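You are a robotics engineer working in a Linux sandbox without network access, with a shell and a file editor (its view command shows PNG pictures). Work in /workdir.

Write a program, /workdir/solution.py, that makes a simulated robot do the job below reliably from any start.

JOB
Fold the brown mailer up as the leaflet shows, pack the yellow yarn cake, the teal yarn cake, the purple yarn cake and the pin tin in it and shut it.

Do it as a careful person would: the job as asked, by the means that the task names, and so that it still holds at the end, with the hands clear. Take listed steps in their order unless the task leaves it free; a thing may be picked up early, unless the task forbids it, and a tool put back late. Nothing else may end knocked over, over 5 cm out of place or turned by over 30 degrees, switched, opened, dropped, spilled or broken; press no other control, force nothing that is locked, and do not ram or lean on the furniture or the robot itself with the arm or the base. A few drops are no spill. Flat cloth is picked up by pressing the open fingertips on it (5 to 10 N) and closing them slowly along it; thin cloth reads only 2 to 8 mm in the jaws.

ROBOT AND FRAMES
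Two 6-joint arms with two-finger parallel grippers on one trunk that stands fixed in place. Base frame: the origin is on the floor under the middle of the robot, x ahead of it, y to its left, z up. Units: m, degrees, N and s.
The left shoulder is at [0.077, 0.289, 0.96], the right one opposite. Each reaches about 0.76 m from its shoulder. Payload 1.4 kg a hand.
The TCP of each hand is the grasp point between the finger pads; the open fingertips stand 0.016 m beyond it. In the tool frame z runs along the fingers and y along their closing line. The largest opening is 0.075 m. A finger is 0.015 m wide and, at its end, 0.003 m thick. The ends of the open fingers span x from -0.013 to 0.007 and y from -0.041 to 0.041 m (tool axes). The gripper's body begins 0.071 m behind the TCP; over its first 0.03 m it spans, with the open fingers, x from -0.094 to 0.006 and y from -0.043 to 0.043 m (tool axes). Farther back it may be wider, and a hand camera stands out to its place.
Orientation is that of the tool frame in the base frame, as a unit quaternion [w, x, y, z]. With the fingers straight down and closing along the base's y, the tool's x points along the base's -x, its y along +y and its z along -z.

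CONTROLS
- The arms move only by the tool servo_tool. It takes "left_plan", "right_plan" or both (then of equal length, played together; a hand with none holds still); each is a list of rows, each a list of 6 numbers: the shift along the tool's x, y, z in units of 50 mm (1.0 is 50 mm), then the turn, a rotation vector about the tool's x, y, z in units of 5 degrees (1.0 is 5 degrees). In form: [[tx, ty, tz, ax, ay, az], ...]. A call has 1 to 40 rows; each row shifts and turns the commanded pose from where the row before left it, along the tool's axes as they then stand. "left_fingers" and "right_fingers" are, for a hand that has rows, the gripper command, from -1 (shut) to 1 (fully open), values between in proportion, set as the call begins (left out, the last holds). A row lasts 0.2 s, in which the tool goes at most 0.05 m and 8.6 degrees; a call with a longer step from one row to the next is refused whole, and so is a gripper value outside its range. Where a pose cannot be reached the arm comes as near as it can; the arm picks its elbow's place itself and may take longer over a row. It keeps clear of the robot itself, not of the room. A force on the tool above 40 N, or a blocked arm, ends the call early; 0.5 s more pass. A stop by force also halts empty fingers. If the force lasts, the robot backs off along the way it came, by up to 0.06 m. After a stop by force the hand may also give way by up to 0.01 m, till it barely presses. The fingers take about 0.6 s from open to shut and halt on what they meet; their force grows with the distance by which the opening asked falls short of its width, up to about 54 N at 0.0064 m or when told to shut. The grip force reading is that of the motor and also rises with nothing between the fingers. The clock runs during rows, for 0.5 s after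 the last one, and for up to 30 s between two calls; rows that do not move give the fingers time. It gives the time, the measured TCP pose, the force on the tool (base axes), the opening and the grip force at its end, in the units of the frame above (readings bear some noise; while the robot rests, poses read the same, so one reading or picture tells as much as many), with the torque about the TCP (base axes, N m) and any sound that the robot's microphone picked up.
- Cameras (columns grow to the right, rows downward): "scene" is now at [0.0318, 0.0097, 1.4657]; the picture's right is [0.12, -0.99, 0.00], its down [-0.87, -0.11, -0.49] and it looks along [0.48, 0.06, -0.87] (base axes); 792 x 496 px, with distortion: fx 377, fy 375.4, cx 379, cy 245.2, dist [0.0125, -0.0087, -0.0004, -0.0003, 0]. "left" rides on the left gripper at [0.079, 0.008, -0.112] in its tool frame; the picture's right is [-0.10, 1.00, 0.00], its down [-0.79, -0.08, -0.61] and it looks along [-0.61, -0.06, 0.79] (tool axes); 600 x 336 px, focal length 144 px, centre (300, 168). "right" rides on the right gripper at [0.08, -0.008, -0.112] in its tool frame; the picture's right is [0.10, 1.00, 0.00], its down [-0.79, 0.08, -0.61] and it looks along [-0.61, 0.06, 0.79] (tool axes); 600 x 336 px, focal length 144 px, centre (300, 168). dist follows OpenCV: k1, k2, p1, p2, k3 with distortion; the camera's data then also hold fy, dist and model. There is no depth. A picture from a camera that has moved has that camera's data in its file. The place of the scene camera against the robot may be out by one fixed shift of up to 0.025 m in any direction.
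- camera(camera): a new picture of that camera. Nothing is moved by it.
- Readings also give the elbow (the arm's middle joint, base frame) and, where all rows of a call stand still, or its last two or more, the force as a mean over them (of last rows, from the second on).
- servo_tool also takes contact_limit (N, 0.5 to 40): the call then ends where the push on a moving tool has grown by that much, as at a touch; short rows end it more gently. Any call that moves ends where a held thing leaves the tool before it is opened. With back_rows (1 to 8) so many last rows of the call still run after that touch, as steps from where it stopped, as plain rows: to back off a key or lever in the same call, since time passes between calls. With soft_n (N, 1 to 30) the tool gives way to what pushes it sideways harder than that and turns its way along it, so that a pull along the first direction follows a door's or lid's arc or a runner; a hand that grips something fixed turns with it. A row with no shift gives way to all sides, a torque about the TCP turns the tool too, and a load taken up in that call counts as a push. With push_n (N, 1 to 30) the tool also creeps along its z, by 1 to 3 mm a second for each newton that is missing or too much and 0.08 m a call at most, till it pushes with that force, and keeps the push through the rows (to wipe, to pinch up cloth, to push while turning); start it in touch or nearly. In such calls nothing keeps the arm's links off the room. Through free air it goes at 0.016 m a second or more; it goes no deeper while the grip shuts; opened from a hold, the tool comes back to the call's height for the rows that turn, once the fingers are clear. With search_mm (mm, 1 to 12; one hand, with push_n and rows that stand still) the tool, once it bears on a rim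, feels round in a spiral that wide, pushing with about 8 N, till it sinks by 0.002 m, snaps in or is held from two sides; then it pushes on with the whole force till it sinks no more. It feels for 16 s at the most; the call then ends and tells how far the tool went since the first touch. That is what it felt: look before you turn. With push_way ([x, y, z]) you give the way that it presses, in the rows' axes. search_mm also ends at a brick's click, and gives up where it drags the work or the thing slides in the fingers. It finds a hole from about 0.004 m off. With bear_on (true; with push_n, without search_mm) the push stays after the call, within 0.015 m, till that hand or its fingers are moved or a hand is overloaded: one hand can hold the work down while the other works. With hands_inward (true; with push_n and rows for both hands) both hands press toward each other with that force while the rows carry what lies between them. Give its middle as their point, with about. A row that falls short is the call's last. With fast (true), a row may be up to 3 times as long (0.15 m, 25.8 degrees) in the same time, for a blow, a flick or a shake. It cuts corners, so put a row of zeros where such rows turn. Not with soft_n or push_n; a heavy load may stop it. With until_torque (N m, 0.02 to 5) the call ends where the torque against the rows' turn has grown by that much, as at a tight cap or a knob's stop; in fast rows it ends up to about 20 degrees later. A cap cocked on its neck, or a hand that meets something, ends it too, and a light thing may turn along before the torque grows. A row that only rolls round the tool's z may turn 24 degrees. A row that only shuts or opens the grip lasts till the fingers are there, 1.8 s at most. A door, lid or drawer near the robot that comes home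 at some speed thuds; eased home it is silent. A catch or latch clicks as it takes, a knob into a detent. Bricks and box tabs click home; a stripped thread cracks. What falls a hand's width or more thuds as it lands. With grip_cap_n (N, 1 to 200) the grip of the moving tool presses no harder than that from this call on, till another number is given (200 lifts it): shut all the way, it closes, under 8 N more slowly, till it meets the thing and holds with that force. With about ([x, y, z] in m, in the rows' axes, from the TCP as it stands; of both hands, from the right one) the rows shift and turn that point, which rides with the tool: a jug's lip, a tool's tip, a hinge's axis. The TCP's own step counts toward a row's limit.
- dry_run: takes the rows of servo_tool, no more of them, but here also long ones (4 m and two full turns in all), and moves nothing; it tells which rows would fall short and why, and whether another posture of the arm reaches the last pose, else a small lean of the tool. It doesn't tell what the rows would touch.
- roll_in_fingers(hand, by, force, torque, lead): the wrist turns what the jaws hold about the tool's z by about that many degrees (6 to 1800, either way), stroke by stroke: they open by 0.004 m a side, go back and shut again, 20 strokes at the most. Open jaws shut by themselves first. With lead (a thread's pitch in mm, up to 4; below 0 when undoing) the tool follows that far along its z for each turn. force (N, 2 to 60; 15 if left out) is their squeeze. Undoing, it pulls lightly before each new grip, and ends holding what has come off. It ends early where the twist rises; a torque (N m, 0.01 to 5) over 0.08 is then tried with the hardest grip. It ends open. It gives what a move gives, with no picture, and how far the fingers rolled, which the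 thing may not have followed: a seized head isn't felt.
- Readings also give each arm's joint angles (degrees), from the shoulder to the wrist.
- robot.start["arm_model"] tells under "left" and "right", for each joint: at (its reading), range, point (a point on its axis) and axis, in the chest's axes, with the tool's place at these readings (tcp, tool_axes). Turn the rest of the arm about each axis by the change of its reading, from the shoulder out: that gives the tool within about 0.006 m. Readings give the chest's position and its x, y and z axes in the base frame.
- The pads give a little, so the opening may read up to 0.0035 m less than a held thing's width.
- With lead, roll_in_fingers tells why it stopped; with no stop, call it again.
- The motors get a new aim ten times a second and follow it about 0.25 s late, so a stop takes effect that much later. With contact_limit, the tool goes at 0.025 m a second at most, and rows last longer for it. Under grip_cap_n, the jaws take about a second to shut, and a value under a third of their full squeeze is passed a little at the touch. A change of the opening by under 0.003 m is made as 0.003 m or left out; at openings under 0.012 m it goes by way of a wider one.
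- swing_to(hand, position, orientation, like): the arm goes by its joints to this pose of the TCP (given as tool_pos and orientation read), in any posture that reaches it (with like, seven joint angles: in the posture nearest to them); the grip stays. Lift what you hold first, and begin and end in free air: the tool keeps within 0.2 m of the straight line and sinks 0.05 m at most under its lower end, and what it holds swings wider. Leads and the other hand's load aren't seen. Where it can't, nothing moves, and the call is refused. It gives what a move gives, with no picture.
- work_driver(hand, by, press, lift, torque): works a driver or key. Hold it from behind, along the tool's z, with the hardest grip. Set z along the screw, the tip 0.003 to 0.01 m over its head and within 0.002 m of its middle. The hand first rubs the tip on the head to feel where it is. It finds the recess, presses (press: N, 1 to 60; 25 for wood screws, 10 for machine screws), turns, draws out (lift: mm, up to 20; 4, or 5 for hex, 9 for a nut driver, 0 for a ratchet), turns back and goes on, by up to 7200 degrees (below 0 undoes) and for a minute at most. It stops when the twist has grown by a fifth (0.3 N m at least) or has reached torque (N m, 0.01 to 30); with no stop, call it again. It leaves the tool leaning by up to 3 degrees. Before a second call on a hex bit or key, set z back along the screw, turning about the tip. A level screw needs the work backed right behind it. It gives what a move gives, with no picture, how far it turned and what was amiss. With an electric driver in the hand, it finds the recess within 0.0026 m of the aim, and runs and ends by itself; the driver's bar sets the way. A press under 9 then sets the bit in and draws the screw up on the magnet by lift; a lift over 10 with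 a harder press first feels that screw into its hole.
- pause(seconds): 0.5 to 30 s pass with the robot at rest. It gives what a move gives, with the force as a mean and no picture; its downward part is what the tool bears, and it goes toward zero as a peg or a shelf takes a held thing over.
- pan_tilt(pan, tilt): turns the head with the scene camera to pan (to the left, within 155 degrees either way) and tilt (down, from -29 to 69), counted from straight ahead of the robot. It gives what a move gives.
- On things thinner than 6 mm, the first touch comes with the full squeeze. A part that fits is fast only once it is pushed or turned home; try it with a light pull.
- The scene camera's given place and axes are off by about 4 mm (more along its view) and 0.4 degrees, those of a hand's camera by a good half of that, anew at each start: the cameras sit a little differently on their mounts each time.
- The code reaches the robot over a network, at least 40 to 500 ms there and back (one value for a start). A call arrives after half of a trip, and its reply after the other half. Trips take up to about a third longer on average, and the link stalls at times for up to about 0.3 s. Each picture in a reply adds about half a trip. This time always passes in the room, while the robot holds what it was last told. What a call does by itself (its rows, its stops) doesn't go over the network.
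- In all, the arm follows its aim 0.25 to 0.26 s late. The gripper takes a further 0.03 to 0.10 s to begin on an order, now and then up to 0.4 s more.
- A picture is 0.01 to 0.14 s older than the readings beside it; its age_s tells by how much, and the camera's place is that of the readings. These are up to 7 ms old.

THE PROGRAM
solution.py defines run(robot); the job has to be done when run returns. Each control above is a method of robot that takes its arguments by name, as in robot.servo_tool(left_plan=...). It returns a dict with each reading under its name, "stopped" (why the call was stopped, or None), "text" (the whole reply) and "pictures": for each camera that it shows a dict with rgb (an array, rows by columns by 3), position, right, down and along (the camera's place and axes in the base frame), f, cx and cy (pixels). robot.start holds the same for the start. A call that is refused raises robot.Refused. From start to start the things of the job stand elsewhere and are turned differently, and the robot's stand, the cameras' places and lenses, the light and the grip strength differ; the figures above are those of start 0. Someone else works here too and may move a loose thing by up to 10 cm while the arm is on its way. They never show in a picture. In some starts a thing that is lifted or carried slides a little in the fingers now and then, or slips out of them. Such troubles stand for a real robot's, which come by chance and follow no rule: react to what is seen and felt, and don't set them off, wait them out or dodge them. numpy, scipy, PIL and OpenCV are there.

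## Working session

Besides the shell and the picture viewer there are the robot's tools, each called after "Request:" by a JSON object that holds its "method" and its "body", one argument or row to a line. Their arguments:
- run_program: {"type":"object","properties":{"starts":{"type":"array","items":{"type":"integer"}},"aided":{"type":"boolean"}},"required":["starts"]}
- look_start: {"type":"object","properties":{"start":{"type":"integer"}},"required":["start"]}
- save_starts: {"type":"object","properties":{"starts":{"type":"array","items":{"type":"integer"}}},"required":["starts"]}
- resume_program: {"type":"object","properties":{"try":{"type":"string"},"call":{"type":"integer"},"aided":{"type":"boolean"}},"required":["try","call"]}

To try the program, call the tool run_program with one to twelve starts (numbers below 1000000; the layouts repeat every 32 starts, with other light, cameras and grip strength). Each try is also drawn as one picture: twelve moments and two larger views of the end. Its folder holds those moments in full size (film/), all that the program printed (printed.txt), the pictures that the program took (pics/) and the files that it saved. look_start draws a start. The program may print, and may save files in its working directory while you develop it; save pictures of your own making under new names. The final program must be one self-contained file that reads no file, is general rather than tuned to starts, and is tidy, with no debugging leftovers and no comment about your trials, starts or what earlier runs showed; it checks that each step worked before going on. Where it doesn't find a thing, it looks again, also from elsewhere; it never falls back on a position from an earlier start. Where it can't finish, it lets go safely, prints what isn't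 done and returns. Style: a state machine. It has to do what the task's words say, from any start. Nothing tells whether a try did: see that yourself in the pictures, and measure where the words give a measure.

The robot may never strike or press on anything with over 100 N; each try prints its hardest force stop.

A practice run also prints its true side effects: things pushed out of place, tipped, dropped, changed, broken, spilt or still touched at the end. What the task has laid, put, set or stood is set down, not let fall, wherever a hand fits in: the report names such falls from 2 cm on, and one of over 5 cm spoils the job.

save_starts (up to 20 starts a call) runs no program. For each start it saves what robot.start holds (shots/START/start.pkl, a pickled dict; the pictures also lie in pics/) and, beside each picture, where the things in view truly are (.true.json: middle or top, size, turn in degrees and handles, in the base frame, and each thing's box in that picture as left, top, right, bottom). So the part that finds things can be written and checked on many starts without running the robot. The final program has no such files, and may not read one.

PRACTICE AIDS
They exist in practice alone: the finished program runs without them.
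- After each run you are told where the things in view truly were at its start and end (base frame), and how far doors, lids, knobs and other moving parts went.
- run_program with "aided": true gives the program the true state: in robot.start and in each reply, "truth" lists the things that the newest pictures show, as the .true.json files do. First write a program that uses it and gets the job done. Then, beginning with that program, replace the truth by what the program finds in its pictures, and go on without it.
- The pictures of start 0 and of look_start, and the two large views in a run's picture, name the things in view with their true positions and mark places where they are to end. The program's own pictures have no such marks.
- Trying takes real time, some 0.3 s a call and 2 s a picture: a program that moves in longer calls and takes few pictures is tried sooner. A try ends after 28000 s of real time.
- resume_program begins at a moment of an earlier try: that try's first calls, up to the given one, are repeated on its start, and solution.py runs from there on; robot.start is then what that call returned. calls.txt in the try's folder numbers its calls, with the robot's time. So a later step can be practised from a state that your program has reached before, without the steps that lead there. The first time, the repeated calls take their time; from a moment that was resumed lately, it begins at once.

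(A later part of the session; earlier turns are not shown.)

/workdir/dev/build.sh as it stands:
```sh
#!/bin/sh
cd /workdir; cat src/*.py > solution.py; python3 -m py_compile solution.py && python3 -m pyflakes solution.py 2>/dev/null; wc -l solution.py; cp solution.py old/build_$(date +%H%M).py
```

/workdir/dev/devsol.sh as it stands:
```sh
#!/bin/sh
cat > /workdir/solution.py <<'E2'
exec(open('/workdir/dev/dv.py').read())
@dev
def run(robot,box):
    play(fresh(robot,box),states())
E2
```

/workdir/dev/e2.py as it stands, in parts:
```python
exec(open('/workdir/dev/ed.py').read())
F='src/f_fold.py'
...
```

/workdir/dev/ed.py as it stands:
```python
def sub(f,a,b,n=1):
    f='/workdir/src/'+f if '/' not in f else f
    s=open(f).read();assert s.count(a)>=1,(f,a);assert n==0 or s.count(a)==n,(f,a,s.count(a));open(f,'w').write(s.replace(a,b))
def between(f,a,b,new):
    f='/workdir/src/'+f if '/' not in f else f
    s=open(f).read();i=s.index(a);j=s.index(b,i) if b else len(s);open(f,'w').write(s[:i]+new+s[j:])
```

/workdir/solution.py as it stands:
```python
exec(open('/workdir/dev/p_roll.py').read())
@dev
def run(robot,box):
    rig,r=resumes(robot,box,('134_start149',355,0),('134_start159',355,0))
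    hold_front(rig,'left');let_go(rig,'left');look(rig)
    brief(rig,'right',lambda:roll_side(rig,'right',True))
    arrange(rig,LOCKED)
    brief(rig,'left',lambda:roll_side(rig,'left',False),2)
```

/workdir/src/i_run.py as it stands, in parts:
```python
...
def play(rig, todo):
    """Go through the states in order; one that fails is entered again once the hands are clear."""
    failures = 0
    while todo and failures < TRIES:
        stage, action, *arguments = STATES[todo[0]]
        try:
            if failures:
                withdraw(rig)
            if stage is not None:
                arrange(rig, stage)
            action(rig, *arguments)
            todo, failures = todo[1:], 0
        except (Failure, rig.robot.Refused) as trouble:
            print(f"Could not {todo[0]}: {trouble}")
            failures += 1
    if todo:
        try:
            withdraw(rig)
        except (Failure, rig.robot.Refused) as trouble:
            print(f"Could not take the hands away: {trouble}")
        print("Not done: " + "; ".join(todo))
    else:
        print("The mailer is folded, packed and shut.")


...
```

Request:
{"method": "resume_program", "body": {
  "try": "134_start149",
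  "call": 355,
  "aided": true
}}

```text
start 149: the program ran to its end; ended at 980 s after 169 calls; force stops 0; side effects: none; picture: runs/143_start149/film.png
truly, at the start (base frame, m): brown mailer middle [0.438, -0.264, 0.721], turned -15.0 degrees; yellow yarn cake middle [0.37, -0.434, 0.734], turned 167.0 degrees; brown mailer inside top [0.439, -0.26, 0.723], turned -15.0 degrees; teal yarn cake middle [0.576, -0.459, 0.734], turned 64.0 degrees; purple yarn cake middle [0.356, 0.023, 0.734], turned -97.0 degrees; pin tin middle [0.33, 0.092, 0.73], turned -118.0 degrees; brown mailer left front ear middle [0.303, -0.309, 0.721], turned to -0.0 degrees (shut 90.0, open 0.0); brown mailer front wall middle [0.417, -0.342, 0.721], turned to 0.0 degrees (shut 90.0, open 0.0); brown mailer left lid wing middle [0.378, -0.081, 0.721], turned to 0.0 degrees (shut 90.0, open 0.0); brown mailer left outer wall middle [0.318, -0.231, 0.721], turned to -0.0 degrees (shut 90.0, open 0.0); brown mailer left wall top middle [0.289, -0.224, 0.721], turned to -0.0 degrees (shut 90.0, open 0.0); brown mailer left back ear middle [0.345, -0.157, 0.721], turned to 0.0 degrees (shut 90.0, open 0.0); brown mailer left inner wall middle [0.261, -0.216, 0.721], turned to -0.0 degrees (shut 90.0, open 0.0); brown mailer lid middle [0.48, -0.11, 0.721], turned to -0.0 degrees (shut 90.0, open 0.0); brown mailer tuck flap middle [0.5, -0.038, 0.721], turned to -0.0 degrees (shut 90.0, open 0.0); brown mailer right front ear middle [0.532, -0.372, 0.721], turned to -0.0 degrees (shut 90.0, open 0.0)
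truly, at the end (base frame, m): brown mailer middle [0.396, -0.011, 0.721], turned -91.0 degrees; yellow yarn cake middle [0.37, -0.434, 0.734], turned 167.0 degrees; brown mailer inside top [0.4, -0.011, 0.723], turned -91.0 degrees; teal yarn cake middle [0.576, -0.459, 0.734], turned 64.0 degrees; purple yarn cake middle [0.398, 0.351, 0.734], turned -97.0 degrees; pin tin middle [0.323, 0.349, 0.73], turned -118.0 degrees; brown mailer right lid wing middle [0.444, -0.117, 0.828], turned to 16.3 degrees (shut 90.0, open 0.0); brown mailer right wall top middle [0.394, -0.106, 0.774], turned to 91.6 degrees (shut 90.0, open 0.0); brown mailer left lid wing middle [0.453, 0.094, 0.828], turned to 0.0 degrees (shut 90.0, open 0.0); brown mailer right outer wall middle [0.394, -0.109, 0.748], turned to 89.5 degrees (shut 90.0, open 0.0); brown mailer left wall top middle [0.397, 0.084, 0.774], turned to 92.3 degrees (shut 90.0, open 0.0); brown mailer right inner wall middle [0.394, -0.102, 0.748], turned to 87.6 degrees (shut 90.0, open 0.0); brown mailer left outer wall middle [0.397, 0.088, 0.748], turned to 89.5 degrees (shut 90.0, open 0.0); brown mailer left inner wall middle [0.397, 0.08, 0.748], turned to 86.9 degrees (shut 90.0, open 0.0); brown mailer tuck flap middle [0.452, -0.012, 0.902], turned to 0.1 degrees (shut 90.0, open 0.0)
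truly, parts that move: brown mailer left front ear turns from 90 (shut) to 0 (open) degrees: -0 at the start, -0 to 91.5 on the way, 89.5 at the end; brown mailer front wall turns from 90 (shut) to 0 (open) degrees: 0 at the start, 0 to 89.3 on the way, 89.3 at the end; brown mailer left lid wing turns from 90 (shut) to 0 (open) degrees: 0 at the start, 0 to 0 on the way, 0 at the end; brown mailer left outer wall turns from 90 (shut) to 0 (open) degrees: -0 at the start, -0 to 90.5 on the way, 89.5 at the end; brown mailer left wall top turns from 90 (shut) to 0 (open) degrees: -0 at the start, -0 to 94 on the way, 92.3 at the end; brown mailer left back ear turns from 90 (shut) to 0 (open) degrees: 0 at the start, 0 to 91.7 on the way, 89.5 at the end; brown mailer left inner wall turns from 90 (shut) to 0 (open) degrees: -0 at the start, -0 to 113.8 on the way, 86.9 at the end; brown mailer lid turns from 90 (shut) to 0 (open) degrees: -0 at the start, -0.3 to -0 on the way, -0.1 at the end
END call 524
```

```bash
cd /workdir; cat runs/143_start149/log.txt
```

```text
  [363] box[394. -20.   0.] e[-1.5 -1.5 -0.3] front:86/87 back:69/67 Lo:44/45 Lr:1/3 Li:22/22 Lfe:92/90 Lbe:85/85 Lw:0/-4 Rfe:91/90 Ro:?/51 Ri:?/18 Rbe:?/83 Rw:?/17
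  [368] box[398. -22.   0.] e[-2.4 -1.6 -0.1] Lr:1/-1 Li:22/20 Ro:49/52 Ri:19/18 Rbe:82/84 Rw:16/15 front:?/76
  [376] box[400. -27.   2.] e[-0.6 -1.6  0.3] back:80/79 Lr:1/2 Lbe:88/90 Lw:0/-1
 z27.2 tw-50 w39.9 f0 Fz3 Ro:48.6 Rr:1.3 Ri:19.1 c 0 [400. -27.   2.]
 z44.1 tw-51 w39.9 f0 Fz-4 Ro:48.6 Rr:1.3 Ri:19.1 c 0 [400. -27.   2.]
 z57.6 tw-49 w39.9 f0 Fz-4 Ro:60.8 Rr:1.3 Ri:19.1 c 0 [401. -27.   2.]
 z66.1 tw-47 w39.9 f0 Fz-4 Ro:78.3 Rr:1.5 Ri:19.1 c 0 [400. -27.   2.]
 z65.7 tw-46 w39.9 f0 Fz-3 Ro:90.5 Rr:4.3 Ri:23.1 c 0 [399. -26.   2.]
 z60.8 tw-42 w39.9 f0 Fz-1 Ro:91.4 Rr:14.1 Ri:38.4 c 0 [398. -25.   1.]
 z54.2 tw-33 w39.9 f1 Fz2 Ro:91.6 Rr:38.2 Ri:41.3 c 0 [398. -25.   1.]
 z47.0 tw-25 w39.9 f1 Fz1 Ro:88.9 Rr:65.3 Ri:41.3 c 0 [398. -25.   1.]
 z41.2 tw-15 w34.3 f2 Fz5 Ro:87.2 Rr:89.7 Ri:42.1 c 0 [398. -25.   1.]
 z35.5 tw-7 w27.6 f1 Fz3 Ro:88.5 Rr:97.2 Ri:51.0 c 0 [398. -26.   1.]
 z34.6 tw-2 w18.5 f1 Fz3 Ro:88.8 Rr:98.0 Ri:58.1 c 0 [400. -28.   2.]
 z35.5 tw-1 w15.0 f56 Fz5 Ro:90.1 Rr:89.4 Ri:71.8 c 0 [401. -28.   3.]
 z32.8 tw32 w18.5 f55 Fz14 Ro:90.5 Rr:78.4 Ri:102.1 front:84.9 back:83.7 c 0 [401. -26.   3.]
   ![422] None ['heard: click, click']
 z35.8 tw28 w18.5 f12 Fz6 Ro:90.4 Rr:79.5 Ri:100.9 front:87.6 back:87.3 c 2 [399. -34.   3.]
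 z31.7 tw20 w29.7 f0 Fz-2 Ro:89.5 Rr:79.7 Ri:99.4 front:87.7 back:87.6 c 2 [399. -34.   3.]
 z27.9 tw1 w20.6 f0 Fz-2 Ro:89.5 Rr:79.8 Ri:99.3 front:87.8 back:87.8 c 2 [398. -33.   3.]
 z26.6 tw1 w8.8 f55 Fz6 Ro:90.4 Rr:79.9 Ri:100.5 front:87.9 back:87.8 c 2 [398. -33.   3.]
 z23.8 tw29 w22.0 f55 Fz13 Ro:90.5 Rr:94.0 Ri:86.6 front:87.9 back:87.9 c 2 [400. -26.   4.]
 z27.0 tw27 w22.0 f13 Fz2 Ro:90.5 Rr:93.8 Ri:86.7 front:87.9 back:87.9 c 2 [398. -31.   4.]
 z30.7 tw20 w30.1 f0 Fz-2 Ro:89.5 Rr:92.3 Ri:86.9 front:87.9 back:87.9 c 2 [396. -34.   4.]
 z35.4 tw0 w34.3 f0 Fz-2 Ro:89.5 Rr:92.3 Ri:86.9 front:87.9 back:87.9 c 2 [396. -34.   4.]
  [448] box[396. -34.   4.] e[-0.6 -2.1 -0.5] Ro:90/90 Rr:92/86 Ri:87/90 Rfe:89/90 Rbe:89/90 front:?/92 back:?/86 lid:?/3 Lbe:?/85
  [449] box[396. -34.   4.] e[-0.5 -2.1 -0.4] Lw:0/-5 Rr:92/90 Rw:16/13 back:?/90 lid:?/-3
  [449] tow [395.5 -36.1   3.6] [403. -20.   0.]
  [459] box[402. -18.   0.] e[-0.8 -1.7  0.2]
  [467] box[402. -17.   0.] e[-1.2 -2.   0.3] front:89/90 back:88/90
 z24.5 tw-50 w40.3 f0 Fz3 Lo:43.0 Lr:1.1 Li:21.4 front:89.1 back:88.0 c 0 [402. -17.   0.]
 z64.5 tw-41 w40.3 f0 Fz-2 Lo:90.5 Lr:12.1 Li:38.6 front:89.1 c 0 [402. -17.   0.]
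 z56.8 tw-33 w40.3 f0 Fz1 Lo:90.5 Lr:31.3 Li:45.1 c 0 [402. -17.   0.]
 z48.5 tw-24 w40.6 f1 Fz1 Lo:87.7 Lr:57.8 Li:45.2 c 0 [402. -17.   0.]
 z43.2 tw-15 w34.7 f1 Fz6 Lo:82.2 Lr:73.4 Li:50.7 c 0 [402. -17.   0.]
 z36.9 tw-7 w26.9 f1 Fz4 Lo:87.0 Lr:79.3 Li:66.5 c 0 [401. -17.   0.]
 z33.8 tw-2 w19.2 f1 Fz4 Lo:88.2 Lr:82.2 Li:76.2 c 0 [401. -16.   0.]
 z33.7 tw-0 w13.3 f56 Fz7 Lo:90.5 Lr:76.2 Li:91.4 c 0 [401. -17.   0.]
   ![501] None ['heard: click, click']
 z31.1 tw30 w20.3 f55 Fz15 Lo:90.5 Lr:93.9 Li:86.8 front:87.4 back:87.1 c 2 [402. -20.  -1.]
 z31.6 tw27 w20.3 f12 Fz4 Lo:90.5 Lr:93.8 Li:86.7 front:88.9 back:88.8 c 2 [400. -15.  -1.]
 z27.6 tw1 w21.7 f0 Fz-2 Lo:89.5 Lr:92.1 Li:87.2 front:89.2 back:89.2 c 2 [397. -12.   0.]
 z27.3 tw1 w8.8 f55 Fz2 Lo:90.2 Lr:91.7 Li:88.9 front:89.2 back:89.3 c 2 [398. -13.   0.]
 z27.2 tw31 w22.7 f56 Fz14 Lo:90.5 Lr:94.0 Li:86.6 front:89.3 back:89.3 c 2 [401. -18.  -2.]
 z26.5 tw27 w22.4 f12 Fz2 Lo:90.5 Lr:93.8 Li:86.7 front:89.3 back:89.3 c 2 [399. -15.  -1.]
  [524] box[396. -11.  -1.] e[-0.3 -1.7  0.1] Lo:90/89 Lr:92/87 Li:87/90 Lfe:90/90 Lbe:?/90
END call 524
```

```bash
cd /workdir; python3 - <<'E'
exec(open('/workdir/dev/ed.py').read())
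sub('src/i_run.py','''    failures = 0
    while todo''','''    failures, troubles = 0, (Failure, rig.robot.Refused, ArithmeticError, ValueError)
    while todo''')
s=open('src/i_run.py').read().replace("except (Failure, rig.robot.Refused) as trouble","except troubles as trouble")
open('src/i_run.py','w').write(s)
E
sed -n 45,72p src/i_run.py; sh dev/build.sh; sh dev/devsol.sh
```

```text
def play(rig, todo):
    """Go through the states in order; one that fails is entered again once the hands are clear."""
    failures, troubles = 0, (Failure, rig.robot.Refused, ArithmeticError, ValueError)
    while todo and failures < TRIES:
        stage, action, *arguments = STATES[todo[0]]
        try:
            if failures:
                withdraw(rig)
            if stage is not None:
                arrange(rig, stage)
            action(rig, *arguments)
            todo, failures = todo[1:], 0
        except troubles as trouble:
            print(f"Could not {todo[0]}: {trouble}")
            failures += 1
    if todo:
        try:
            withdraw(rig)
        except troubles as trouble:
            print(f"Could not take the hands away: {trouble}")
        print("Not done: " + "; ".join(todo))
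    else:
        print("The mailer is folded, packed and shut.")


def run(robot):
    play(Rig(robot), list(STATES))
1975 solution.py
```

Request:
{"method": "run_program", "body": {
  "starts": [203,206,211,215,217,219],
  "aided": true
}}

```text
start 203: the program ran to its end; ended at 1528 s after 723 calls; force stops 0; side effects: none; picture: runs/144_start203/film.png
truly, at the start (base frame, m): brown mailer middle [0.385, -0.04, 0.721], turned -139.0 degrees; yellow yarn cake middle [0.396, -0.382, 0.734], turned 116.0 degrees; brown mailer inside top [0.388, -0.043, 0.723], turned -139.0 degrees; teal yarn cake middle [0.467, -0.294, 0.734], turned 153.0 degrees; purple yarn cake middle [0.355, 0.219, 0.734], turned 116.0 degrees; pin tin middle [0.259, 0.143, 0.73], turned -126.0 degrees; brown mailer front wall middle [0.333, 0.02, 0.721], turned to 0.0 degrees (shut 90.0, open 0.0); brown mailer left front ear middle [0.423, 0.097, 0.721], turned to -0.0 degrees (shut 90.0, open 0.0); brown mailer right back ear middle [0.348, -0.178, 0.721], turned to 0.0 degrees (shut 90.0, open 0.0); brown mailer right front ear middle [0.244, -0.058, 0.721], turned to -0.0 degrees (shut 90.0, open 0.0); brown mailer right lid wing middle [0.411, -0.231, 0.721], turned to 0.0 degrees (shut 90.0, open 0.0); brown mailer left outer wall middle [0.48, 0.042, 0.721], turned to -0.0 degrees (shut 90.0, open 0.0); brown mailer right wall top middle [0.268, -0.142, 0.721], turned to 0.0 degrees (shut 90.0, open 0.0); brown mailer right outer wall middle [0.291, -0.122, 0.721], turned to -0.0 degrees (shut 90.0, open 0.0); brown mailer right inner wall middle [0.246, -0.161, 0.721], turned to 0.0 degrees (shut 90.0, open 0.0); brown mailer left wall top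 middle [0.502, 0.061, 0.721], turned to 0.0 degrees (shut 90.0, open 0.0)
truly, at the end (base frame, m): brown mailer middle [0.411, -0.02, 0.721], turned -88.0 degrees; yellow yarn cake middle [0.43, -0.041, 0.737], turned -167.0 degrees; teal yarn cake middle [0.41, -0.08, 0.737], turned -160.0 degrees; purple yarn cake middle [0.408, 0.002, 0.737], turned 75.0 degrees; brown mailer right wall top middle [0.414, -0.115, 0.775], turned to 89.4 degrees (shut 90.0, open 0.0); brown mailer right outer wall middle [0.414, -0.119, 0.748], turned to 89.5 degrees (shut 90.0, open 0.0); brown mailer right inner wall middle [0.414, -0.112, 0.749], turned to 89.8 degrees (shut 90.0, open 0.0); brown mailer right lid wing middle [0.414, -0.108, 0.753], turned to 88.8 degrees (shut 90.0, open 0.0); brown mailer left wall top middle [0.407, 0.075, 0.774], turned to 92.3 degrees (shut 90.0, open 0.0); brown mailer left outer wall middle [0.407, 0.078, 0.748], turned to 89.5 degrees (shut 90.0, open 0.0); brown mailer left inner wall middle [0.408, 0.071, 0.748], turned to 86.9 degrees (shut 90.0, open 0.0); leaflet middle [0.665, 0.296, 0.853], turned -84.0 degrees; brown mailer front wall middle [0.356, -0.022, 0.748], turned to 89.3 degrees (shut 90.0, open 0.0)
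truly, parts that move: brown mailer front wall turns from 90 (shut) to 0 (open) degrees: 0 at the start, 0 to 141 on the way, 89.3 at the end; brown mailer left front ear turns from 90 (shut) to 0 (open) degrees: -0 at the start, -13.2 to 157.7 on the way, 89.5 at the end; brown mailer right back ear turns from 90 (shut) to 0 (open) degrees: 0 at the start, -5.2 to 144.2 on the way, 89.5 at the end; brown mailer right front ear turns from 90 (shut) to 0 (open) degrees: -0 at the start, -13.2 to 153.2 on the way, 89.5 at the end; brown mailer right lid wing turns from 90 (shut) to 0 (open) degrees: 0 at the start, 0 to 154.2 on the way, 88.8 at the end; brown mailer left outer wall turns from 90 (shut) to 0 (open) degrees: -0 at the start, -0.1 to 90.5 on the way, 89.5 at the end; brown mailer right wall top turns from 90 (shut) to 0 (open) degrees: 0 at the start, -0.4 to 94.1 on the way, 89.4 at the end; brown mailer right outer wall turns from 90 (shut) to 0 (open) degrees: -0 at the start, -0.1 to 91.7 on the way, 89.5 at the end
Could not lift the lid's edge: stopped in row 6 (right hand): the arm was blocked (hand on something outside); the commanded pose is now the measured one
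Could not lift the lid's edge: stopped in row 7 (right hand): the arm was blocked (hand on something outside); the commanded pose is now the measured one
Could not fold the left wing: the left wing stands at 86 degrees only
Could not fold the left wing: the left wing stands at 86 degrees only
The mailer is folded, packed and shut.
END call 723

start 206: the program ran to its end; ended at 1513 s after 654 calls; force stops 0; side effects: none; picture: runs/144_start206/film.png
truly, at the start (base frame, m): brown mailer middle [0.375, 0.047, 0.721], turned -106.0 degrees; yellow yarn cake middle [0.24, -0.193, 0.734], turned 156.0 degrees; brown mailer inside top [0.379, 0.046, 0.723], turned -106.0 degrees; teal yarn cake middle [0.423, -0.187, 0.734], turned 3.0 degrees; purple yarn cake middle [0.283, 0.32, 0.734], turned 106.0 degrees; pin tin middle [0.353, 0.299, 0.73], turned 97.0 degrees; brown mailer left front ear middle [0.333, 0.183, 0.721], turned to -0.0 degrees (shut 90.0, open 0.0); brown mailer left wall top middle [0.419, 0.196, 0.721], turned to 0.0 degrees (shut 90.0, open 0.0); brown mailer left outer wall middle [0.411, 0.167, 0.721], turned to -0.0 degrees (shut 90.0, open 0.0); brown mailer right wall top middle [0.331, -0.101, 0.721], turned to 0.0 degrees (shut 90.0, open 0.0); brown mailer right inner wall middle [0.323, -0.13, 0.721], turned to 0.0 degrees (shut 90.0, open 0.0); brown mailer left inner wall middle [0.428, 0.224, 0.721], turned to 0.0 degrees (shut 90.0, open 0.0); brown mailer right outer wall middle [0.34, -0.073, 0.721], turned to -0.0 degrees (shut 90.0, open 0.0); brown mailer right front ear middle [0.266, -0.044, 0.721], turned to -0.0 degrees (shut 90.0, open 0.0); brown mailer right back ear middle [0.418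, -0.089, 0.721], turned to 0.0 degrees (shut 90.0, open 0.0); brown mailer front wall middle [0.298, 0.07, 0.721], turned to 0.0 degrees (shut 90.0, open 0.0)
truly, at the end (base frame, m): yellow yarn cake middle [0.439, -0.042, 0.737], turned 156.0 degrees; teal yarn cake middle [0.42, -0.084, 0.737], turned 47.0 degrees; purple yarn cake middle [0.415, -0.002, 0.737], turned 92.0 degrees; leaflet middle [0.608, 0.372, 0.853], turned -91.0 degrees; brown mailer right wall top middle [0.423, -0.117, 0.775], turned to 89.3 degrees (shut 90.0, open 0.0); brown mailer right outer wall middle [0.423, -0.121, 0.748], turned to 89.5 degrees (shut 90.0, open 0.0); brown mailer right inner wall middle [0.422, -0.113, 0.749], turned to 89.9 degrees (shut 90.0, open 0.0); brown mailer left wall top middle [0.419, 0.073, 0.774], turned to 92.0 degrees (shut 90.0, open 0.0); brown mailer left outer wall middle [0.419, 0.077, 0.748], turned to 89.5 degrees (shut 90.0, open 0.0); brown mailer left inner wall middle [0.419, 0.069, 0.748], turned to 87.2 degrees (shut 90.0, open 0.0); brown mailer front wall middle [0.367, -0.023, 0.748], turned to 89.3 degrees (shut 90.0, open 0.0)
truly, parts that move: brown mailer left front ear turns from 90 (shut) to 0 (open) degrees: -0 at the start, -27 to 152.1 on the way, 89.5 at the end; brown mailer left wall top turns from 90 (shut) to 0 (open) degrees: 0 at the start, -0.3 to 94 on the way, 92 at the end; brown mailer left outer wall turns from 90 (shut) to 0 (open) degrees: -0 at the start, -0 to 90.5 on the way, 89.5 at the end; brown mailer right wall top turns from 90 (shut) to 0 (open) degrees: 0 at the start, -0.4 to 98.3 on the way, 89.3 at the end; brown mailer right inner wall turns from 90 (shut) to 0 (open) degrees: 0 at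 the start, 0 to 98.6 on the way, 89.9 at the end; brown mailer left inner wall turns from 90 (shut) to 0 (open) degrees: 0 at the start, 0 to 111.2 on the way, 87.2 at the end; brown mailer right outer wall turns from 90 (shut) to 0 (open) degrees: -0 at the start, -0.1 to 90.7 on the way, 89.5 at the end; brown mailer right front ear turns from 90 (shut) to 0 (open) degrees: -0 at the start, -27 to 158.1 on the way, 89.5 at the end
Could not lift the lid's edge: stopped in row 7 (right hand): the arm was blocked (hand on something outside); the commanded pose is now the measured one
The mailer is folded, packed and shut.
END call 654

start 211: the program ran to its end; ended at 1615 s after 683 calls; force stops 0; side effects: none; picture: runs/144_start211/film.png
truly, at the start (base frame, m): brown mailer middle [0.516, -0.1, 0.721], turned 155.0 degrees; yellow yarn cake middle [0.57, -0.366, 0.734], turned 124.0 degrees; brown mailer inside top [0.515, -0.103, 0.723], turned 155.0 degrees; teal yarn cake middle [0.385, -0.388, 0.734], turned 76.0 degrees; purple yarn cake middle [0.427, 0.121, 0.734], turned -86.0 degrees; pin tin middle [0.52, 0.184, 0.73], turned 107.0 degrees; brown mailer right inner wall middle [0.349, -0.022, 0.721], turned to 0.0 degrees (shut 90.0, open 0.0); brown mailer right wall top middle [0.376, -0.034, 0.721], turned to 0.0 degrees (shut 90.0, open 0.0); brown mailer right front ear middle [0.442, 0.022, 0.721], turned to -0.0 degrees (shut 90.0, open 0.0); brown mailer right outer wall middle [0.403, -0.047, 0.721], turned to -0.0 degrees (shut 90.0, open 0.0); brown mailer right lid wing middle [0.352, -0.2, 0.721], turned to 0.0 degrees (shut 90.0, open 0.0); brown mailer right back ear middle [0.376, -0.121, 0.721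], turned to 0.0 degrees (shut 90.0, open 0.0); brown mailer tuck flap middle [0.417, -0.312, 0.721], turned to -0.0 degrees (shut 90.0, open 0.0); brown mailer lid middle [0.449, -0.244, 0.721], turned to -0.0 degrees (shut 90.0, open 0.0); brown mailer front wall middle [0.55, -0.027, 0.721], turned to 0.0 degrees (shut 90.0, open 0.0); brown mailer back wall middle [0.482, -0.173, 0.721], turned to -0.0 degrees (shut 90.0, open 0.0)
truly, at the end (base frame, m): brown mailer middle [0.392, -0.009, 0.721], turned -88.0 degrees; teal yarn cake middle [0.392, -0.071, 0.737], turned 122.0 degrees; purple yarn cake middle [0.384, 0.007, 0.737], turned -161.0 degrees; brown mailer right wall top middle [0.396, -0.104, 0.775], turned to 87.9 degrees (shut 90.0, open 0.0); brown mailer right front ear middle [0.366, -0.105, 0.747], turned to 89.5 degrees (shut 90.0, open 0.0); brown mailer right outer wall middle [0.396, -0.107, 0.748], turned to 89.5 degrees (shut 90.0, open 0.0); brown mailer left wall top middle [0.388, 0.087, 0.774], turned to 92.3 degrees (shut 90.0, open 0.0); brown mailer right inner wall middle [0.396, -0.1, 0.749], turned to 91.3 degrees (shut 90.0, open 0.0); brown mailer right lid wing middle [0.396, -0.096, 0.753], turned to 88.8 degrees (shut 90.0, open 0.0); brown mailer left outer wall middle [0.388, 0.09, 0.748], turned to 89.5 degrees (shut 90.0, open 0.0); brown mailer left inner wall middle [0.389, 0.083, 0.748], turned to 86.9 degrees (shut 90.0, open 0.0); brown mailer left lid wing middle [0.389, 0.079, 0.753], turned to 88.8 degrees (shut 90.0, open 0.0)
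truly, parts that move: brown mailer right inner wall turns from 90 (shut) to 0 (open) degrees: 0 at the start, 0 to 111.4 on the way, 91.3 at the end; brown mailer right wall top turns from 90 (shut) to 0 (open) degrees: 0 at the start, -1.1 to 94.1 on the way, 87.9 at the end; brown mailer right front ear turns from 90 (shut) to 0 (open) degrees: -0 at the start, -24.7 to 155.1 on the way, 89.5 at the end; brown mailer right outer wall turns from 90 (shut) to 0 (open) degrees: -0 at the start, -0.1 to 90.5 on the way, 89.5 at the end; brown mailer right lid wing turns from 90 (shut) to 0 (open) degrees: 0 at the start, 0 to 146.7 on the way, 88.8 at the end; brown mailer right back ear turns from 90 (shut) to 0 (open) degrees: 0 at the start, -5.4 to 140.9 on the way, 89.5 at the end; brown mailer tuck flap turns from 90 (shut) to 0 (open) degrees: -0 at the start, -3.6 to 122.7 on the way, 88 at the end; brown mailer lid turns from 90 (shut) to 0 (open) degrees: -0 at the start, -29.5 to 91.5 on the way, 91.4 at the end
The mailer is folded, packed and shut.
END call 683

start 215: the program ran to its end; ended at 182 s after 116 calls; force stops 0; side effects: none; picture: runs/144_start215/film.png
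truly, at the start (base frame, m): brown mailer middle [0.349, -0.102, 0.721], turned -96.0 degrees; yellow yarn cake middle [0.294, -0.39, 0.734], turned -67.0 degrees; brown mailer inside top [0.353, -0.102, 0.723], turned -96.0 degrees; teal yarn cake middle [0.543, -0.334, 0.734], turned 26.0 degrees; purple yarn cake middle [0.408, 0.158, 0.734], turned 121.0 degrees; pin tin middle [0.305, 0.233, 0.73], turned 121.0 degrees; brown mailer left front ear middle [0.282, 0.024, 0.721], turned to -0.0 degrees (shut 90.0, open 0.0); brown mailer left outer wall middle [0.361, 0.022, 0.721], turned to -0.0 degrees (shut 90.0, open 0.0); brown mailer left wall top middle [0.364, 0.052, 0.721], turned to 0.0 degrees (shut 90.0, open 0.0); brown mailer right outer wall middle [0.336, -0.226, 0.721], turned to -0.0 degrees (shut 90.0, open 0.0); brown mailer right wall top middle [0.333, -0.256, 0.721], turned to 0.0 degrees (shut 90.0, open 0.0); brown mailer left inner wall middle [0.367, 0.081, 0.721], turned to 0.0 degrees (shut 90.0, open 0.0); brown mailer right inner wall middle [0.33, -0.285, 0.721], turned to 0.0 degrees (shut 90.0, open 0.0); brown mailer right front ear middle [0.258, -0.212, 0.721], turned to -0.0 degrees (shut 90.0, open 0.0); brown mailer front wall middle [0.269, -0.094, 0.721], turned to 0.0 degrees (shut 90.0, open 0.0); brown mailer right back ear middle [0.415, -0.228, 0.721], turned to 0.0 degrees (shut 90.0, open 0.0)
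truly, at the end (base frame, m): brown mailer middle [0.349, -0.102, 0.721], turned -96.0 degrees; yellow yarn cake middle [0.294, -0.39, 0.734], turned -67.0 degrees; brown mailer inside top [0.353, -0.102, 0.723], turned -96.0 degrees; teal yarn cake middle [0.543, -0.334, 0.734], turned 26.0 degrees; purple yarn cake middle [0.408, 0.158, 0.734], turned 121.0 degrees; pin tin middle [0.305, 0.233, 0.73], turned 121.0 degrees; door lever middle [0.089, 0.572, 1.021], turned to -0.0 degrees (shut 0.0, open 40.0); brown mailer right inner wall middle [0.33, -0.285, 0.721], turned to 0.0 degrees (shut 90.0, open 0.0); brown mailer right wall top middle [0.333, -0.256, 0.721], turned to 0.0 degrees (shut 90.0, open 0.0); brown mailer right outer wall middle [0.336, -0.226, 0.721], turned to -0.0 degrees (shut 90.0, open 0.0); brown mailer right front ear middle [0.258, -0.212, 0.721], turned to -0.0 degrees (shut 90.0, open 0.0); brown mailer right back ear middle [0.415, -0.228, 0.721], turned to 0.0 degrees (shut 90.0, open 0.0); brown mailer right lid wing middle [0.497, -0.224, 0.721], turned to 0.0 degrees (shut 90.0, open 0.0); brown mailer front wall middle [0.269, -0.094, 0.721], turned to 0.0 degrees (shut 90.0, open 0.0); brown mailer back wall middle [0.429, -0.11, 0.721], turned to -0.0 degrees (shut 90.0, open 0.0); leaflet middle [0.645, 0.288, 0.853], turned -102.0 degrees
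truly, parts that move: brown mailer left front ear turns from 90 (shut) to 0 (open) degrees: -0 at the start, -0 to -0 on the way, -0 at the end; brown mailer left outer wall turns from 90 (shut) to 0 (open) degrees: -0 at the start, -0 to -0 on the way, -0 at the end; brown mailer left wall top turns from 90 (shut) to 0 (open) degrees: 0 at the start, 0 to 0 on the way, 0 at the end; brown mailer right outer wall turns from 90 (shut) to 0 (open) degrees: -0 at the start, -0 to -0 on the way, -0 at the end; brown mailer right wall top turns from 90 (shut) to 0 (open) degrees: 0 at the start, 0 to 0 on the way, 0 at the end; brown mailer left inner wall turns from 90 (shut) to 0 (open) degrees: 0 at the start, 0 to 0 on the way, 0 at the end; brown mailer right inner wall turns from 90 (shut) to 0 (open) degrees: 0 at the start, 0 to 0 on the way, 0 at the end; brown mailer right front ear turns from 90 (shut) to 0 (open) degrees: -0 at the start, -0 to -0 on the way, -0 at the end
Could not gauge the arms at the work place: the pin tin is not to be seen
Could not gauge the arms at the work place: the pin tin is not to be seen
Could not gauge the arms at the work place: the pin tin is not to be seen
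Could not gauge the arms at the work place: the pin tin is not to be seen
Not done: gauge the arms at the work place; lift the lid's edge; lift the right edge; lift the left edge; lift the front edge; raise the back wall; raise the front wall; fold the right ears in; fold the left ears in; raise the left wall; raise the right wall; roll the right wall over; roll the left wall over; pack the first thing; pack the second thing; pack the third thing; pack the fourth thing; fold the left wing; fold the right wing; fold the tuck flap; tuck the lid in; press the lid shut
END call 116

start 217: the program ran to its end; ended at 107 s after 62 calls; force stops 5, the hardest at 78 N; side effects: yarn cake yellow is still touched; picture: runs/144_start217/film.png
truly, at the start (base frame, m): brown mailer middle [0.364, -0.082, 0.721], turned 45.0 degrees; yellow yarn cake middle [0.229, -0.279, 0.734], turned 113.0 degrees; brown mailer inside top [0.361, -0.08, 0.723], turned 45.0 degrees; teal yarn cake middle [0.301, -0.307, 0.734], turned 171.0 degrees; purple yarn cake middle [0.38, 0.212, 0.734], turned -26.0 degrees; pin tin middle [0.254, 0.207, 0.73], turned -82.0 degrees; brown mailer right lid wing middle [0.326, 0.106, 0.721], turned to 0.0 degrees (shut 90.0, open 0.0); brown mailer right back ear middle [0.392, 0.057, 0.721], turned to 0.0 degrees (shut 90.0, open 0.0); brown mailer lid middle [0.251, 0.031, 0.721], turned to -0.0 degrees (shut 90.0, open 0.0); brown mailer back wall middle [0.307, -0.025, 0.721], turned to -0.0 degrees (shut 90.0, open 0.0); brown mailer left front ear middle [0.335, -0.222, 0.721], turned to -0.0 degrees (shut 90.0, open 0.0); brown mailer tuck flap middle [0.198, 0.084, 0.721], turned to -0.0 degrees (shut 90.0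, open 0.0); brown mailer left outer wall middle [0.275, -0.17, 0.721], turned to -0.0 degrees (shut 90.0, open 0.0); brown mailer left wall top middle [0.254, -0.192, 0.721], turned to 0.0 degrees (shut 90.0, open 0.0); brown mailer right outer wall middle [0.452, 0.006, 0.721], turned to -0.0 degrees (shut 90.0, open 0.0); brown mailer left inner wall middle [0.233, -0.212, 0.721], turned to 0.0 degrees (shut 90.0, open 0.0)
truly, at the end (base frame, m): brown mailer middle [0.364, -0.082, 0.722], turned 45.0 degrees; yellow yarn cake middle [0.231, -0.277, 0.734], turned 110.0 degrees; brown mailer inside top [0.361, -0.079, 0.723], turned 45.0 degrees; teal yarn cake middle [0.301, -0.307, 0.734], turned 171.0 degrees; purple yarn cake middle [0.398, 0.35, 0.734], turned -25.0 degrees; pin tin middle [0.254, 0.207, 0.73], turned -82.0 degrees; brown mailer left inner wall middle [0.233, -0.212, 0.722], turned to 0.0 degrees (shut 90.0, open 0.0); brown mailer left wall top middle [0.254, -0.191, 0.722], turned to -0.0 degrees (shut 90.0, open 0.0); brown mailer left outer wall middle [0.275, -0.17, 0.722], turned to 0.0 degrees (shut 90.0, open 0.0); brown mailer left front ear middle [0.336, -0.222, 0.722], turned to 0.0 degrees (shut 90.0, open 0.0); brown mailer left back ear middle [0.224, -0.109, 0.722], turned to 0.0 degrees (shut 90.0, open 0.0); brown mailer left lid wing middle [0.176, -0.043, 0.722], turned to -0.0 degrees (shut 90.0, open 0.0); brown mailer front wall middle [0.421, -0.139, 0.722], turned to 0.0 degrees (shut 90.0, open 0.0); brown mailer back wall middle [0.307, -0.025, 0.722], turned to -0.0 degrees (shut 90.0, open 0.0); brown mailer lid middle [0.252, 0.031, 0.721], turned to 0.0 degrees (shut 90.0, open 0.0); leaflet middle [0.593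, 0.399, 0.853], turned -83.0 degrees
truly, parts that move: brown mailer right lid wing turns from 90 (shut) to 0 (open) degrees: 0 at the start, 0 to 0 on the way, 0 at the end; brown mailer right back ear turns from 90 (shut) to 0 (open) degrees: 0 at the start, 0 to 0 on the way, 0 at the end; brown mailer lid turns from 90 (shut) to 0 (open) degrees: -0 at the start, -0 to -0 on the way, 0 at the end; brown mailer back wall turns from 90 (shut) to 0 (open) degrees: -0 at the start, -0 to -0 on the way, -0 at the end; brown mailer left front ear turns from 90 (shut) to 0 (open) degrees: -0 at the start, -0 to -0 on the way, 0 at the end; brown mailer tuck flap turns from 90 (shut) to 0 (open) degrees: -0 at the start, -0 to -0 on the way, -0 at the end; brown mailer left outer wall turns from 90 (shut) to 0 (open) degrees: -0 at the start, -0 to -0 on the way, 0 at the end; brown mailer left wall top turns from 90 (shut) to 0 (open) degrees: 0 at the start, 0 to 0 on the way, -0 at the end
Could not gauge the arms at the work place: stopped in row 3 (right hand): the force on the tool passed its limit at 78 N (the readings are from after the stop); the commanded pose is now the measured one
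Could not gauge the arms at the work place: stopped in row 9 (right hand): the force on the tool passed its limit at 44 N (the readings are from after the stop); the commanded pose is now the measured one
Could not gauge the arms at the work place: stopped in row 7 (right hand): the force on the tool passed its limit at 46 N (the readings are from after the stop); the commanded pose is now the measured one
Could not gauge the arms at the work place: stopped in row 8 (right hand): the force on the tool passed its limit at 46 N (the readings are from after the stop); the commanded pose is now the measured one
Could not take the hands away: stopped in row 7 (right hand): the force on the tool passed its limit at 47 N (the readings are from after the stop); the commanded pose is now the measured one
Not done: gauge the arms at the work place; lift the lid's edge; lift the right edge; lift the left edge; lift the front edge; raise the back wall; raise the front wall; fold the right ears in; fold the left ears in; raise the left wall; raise the right wall; roll the right wall over; roll the left wall over; pack the first thing; pack the second thing; pack the third thing; pack the fourth thing; fold the left wing; fold the right wing; fold the tuck flap; tuck the lid in; press the lid shut
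END call 62

start 219: the program ran to its end; ended at 1645 s after 705 calls; force stops 0; side effects: none; picture: runs/144_start219/film.png
truly, at the start (base frame, m): brown mailer middle [0.338, -0.255, 0.721], turned -4.0 degrees; yellow yarn cake middle [0.248, -0.403, 0.734], turned 93.0 degrees; brown mailer inside top [0.338, -0.251, 0.723], turned -4.0 degrees; teal yarn cake middle [0.417, -0.399, 0.734], turned 148.0 degrees; purple yarn cake middle [0.364, 0.316, 0.734], turned -102.0 degrees; pin tin middle [0.351, 0.064, 0.73], turned -78.0 degrees; brown mailer front wall middle [0.331, -0.335, 0.721], turned to 0.0 degrees (shut 90.0, open 0.0); brown mailer left lid wing middle [0.244, -0.087, 0.721], turned to 0.0 degrees (shut 90.0, open 0.0); brown mailer tuck flap middle [0.356, -0.021, 0.721], turned to -0.0 degrees (shut 90.0, open 0.0); brown mailer lid middle [0.35, -0.096, 0.721], turned to -0.0 degrees (shut 90.0, open 0.0); brown mailer left front ear middle [0.213, -0.325, 0.721], turned to -0.0 degrees (shut 90.0, open 0.0); brown mailer right front ear middle [0.45, -0.343, 0.721], turned to -0.0 degrees (shut 90.0, open 0.0); brown mailer left back ear middle [0.226, -0.167, 0.721], turned to 0.0 degrees (shut 90.0, open 0.0); brown mailer back wall middle [0.344, -0.175, 0.721], turned to -0.0 degrees (shut 90.0, open 0.0); brown mailer left outer wall middle [0.213, -0.246, 0.721], turned to -0.0 degrees (shut 90.0, open 0.0); brown mailer right outer wall middle [0.462, -0.265, 0.721], turned to -0.0 degrees (shut 90.0, open 0.0)
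truly, at the end (base frame, m): brown mailer middle [0.406, -0.011, 0.721], turned -89.0 degrees; yellow yarn cake middle [0.404, -0.07, 0.737], turned 108.0 degrees; teal yarn cake middle [0.423, -0.032, 0.737], turned -168.0 degrees; pin tin middle [0.404, 0.008, 0.733], turned -122.0 degrees; leaflet middle [0.599, 0.306, 0.853], turned -91.0 degrees; brown mailer right wall top middle [0.408, -0.106, 0.775], turned to 85.5 degrees (shut 90.0, open 0.0); brown mailer right outer wall middle [0.408, -0.109, 0.748], turned to 89.5 degrees (shut 90.0, open 0.0); brown mailer left wall top middle [0.405, 0.085, 0.774], turned to 92.1 degrees (shut 90.0, open 0.0); brown mailer right inner wall middle [0.408, -0.102, 0.749], turned to 93.7 degrees (shut 90.0, open 0.0); brown mailer left outer wall middle [0.404, 0.088, 0.748], turned to 89.5 degrees (shut 90.0, open 0.0); brown mailer left inner wall middle [0.405, 0.081, 0.748], turned to 87.1 degrees (shut 90.0, open 0.0); brown mailer left lid wing middle [0.405, 0.076, 0.753], turned to 90.0 degrees (shut 90.0, open 0.0)
truly, parts that move: brown mailer front wall turns from 90 (shut) to 0 (open) degrees: 0 at the start, 0 to 144.7 on the way, 89.3 at the end; brown mailer left lid wing turns from 90 (shut) to 0 (open) degrees: 0 at the start, 0 to 159.8 on the way, 90 at the end; brown mailer tuck flap turns from 90 (shut) to 0 (open) degrees: -0 at the start, -2.4 to 122.1 on the way, 88.2 at the end; brown mailer lid turns from 90 (shut) to 0 (open) degrees: -0 at the start, -33.7 to 91.3 on the way, 91.3 at the end; brown mailer left front ear turns from 90 (shut) to 0 (open) degrees: -0 at the start, -23.5 to 156.5 on the way, 89.5 at the end; brown mailer right front ear turns from 90 (shut) to 0 (open) degrees: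 -0 at the start, -23.5 to 157.5 on the way, 89.5 at the end; brown mailer left back ear turns from 90 (shut) to 0 (open) degrees: 0 at the start, -1.1 to 146.6 on the way, 89.5 at the end; brown mailer back wall turns from 90 (shut) to 0 (open) degrees: -0 at the start, -0.6 to 137 on the way, 91.2 at the end
Could not fold the left wing: the left wing stands at 86 degrees only
The mailer is folded, packed and shut.
END call 705
```

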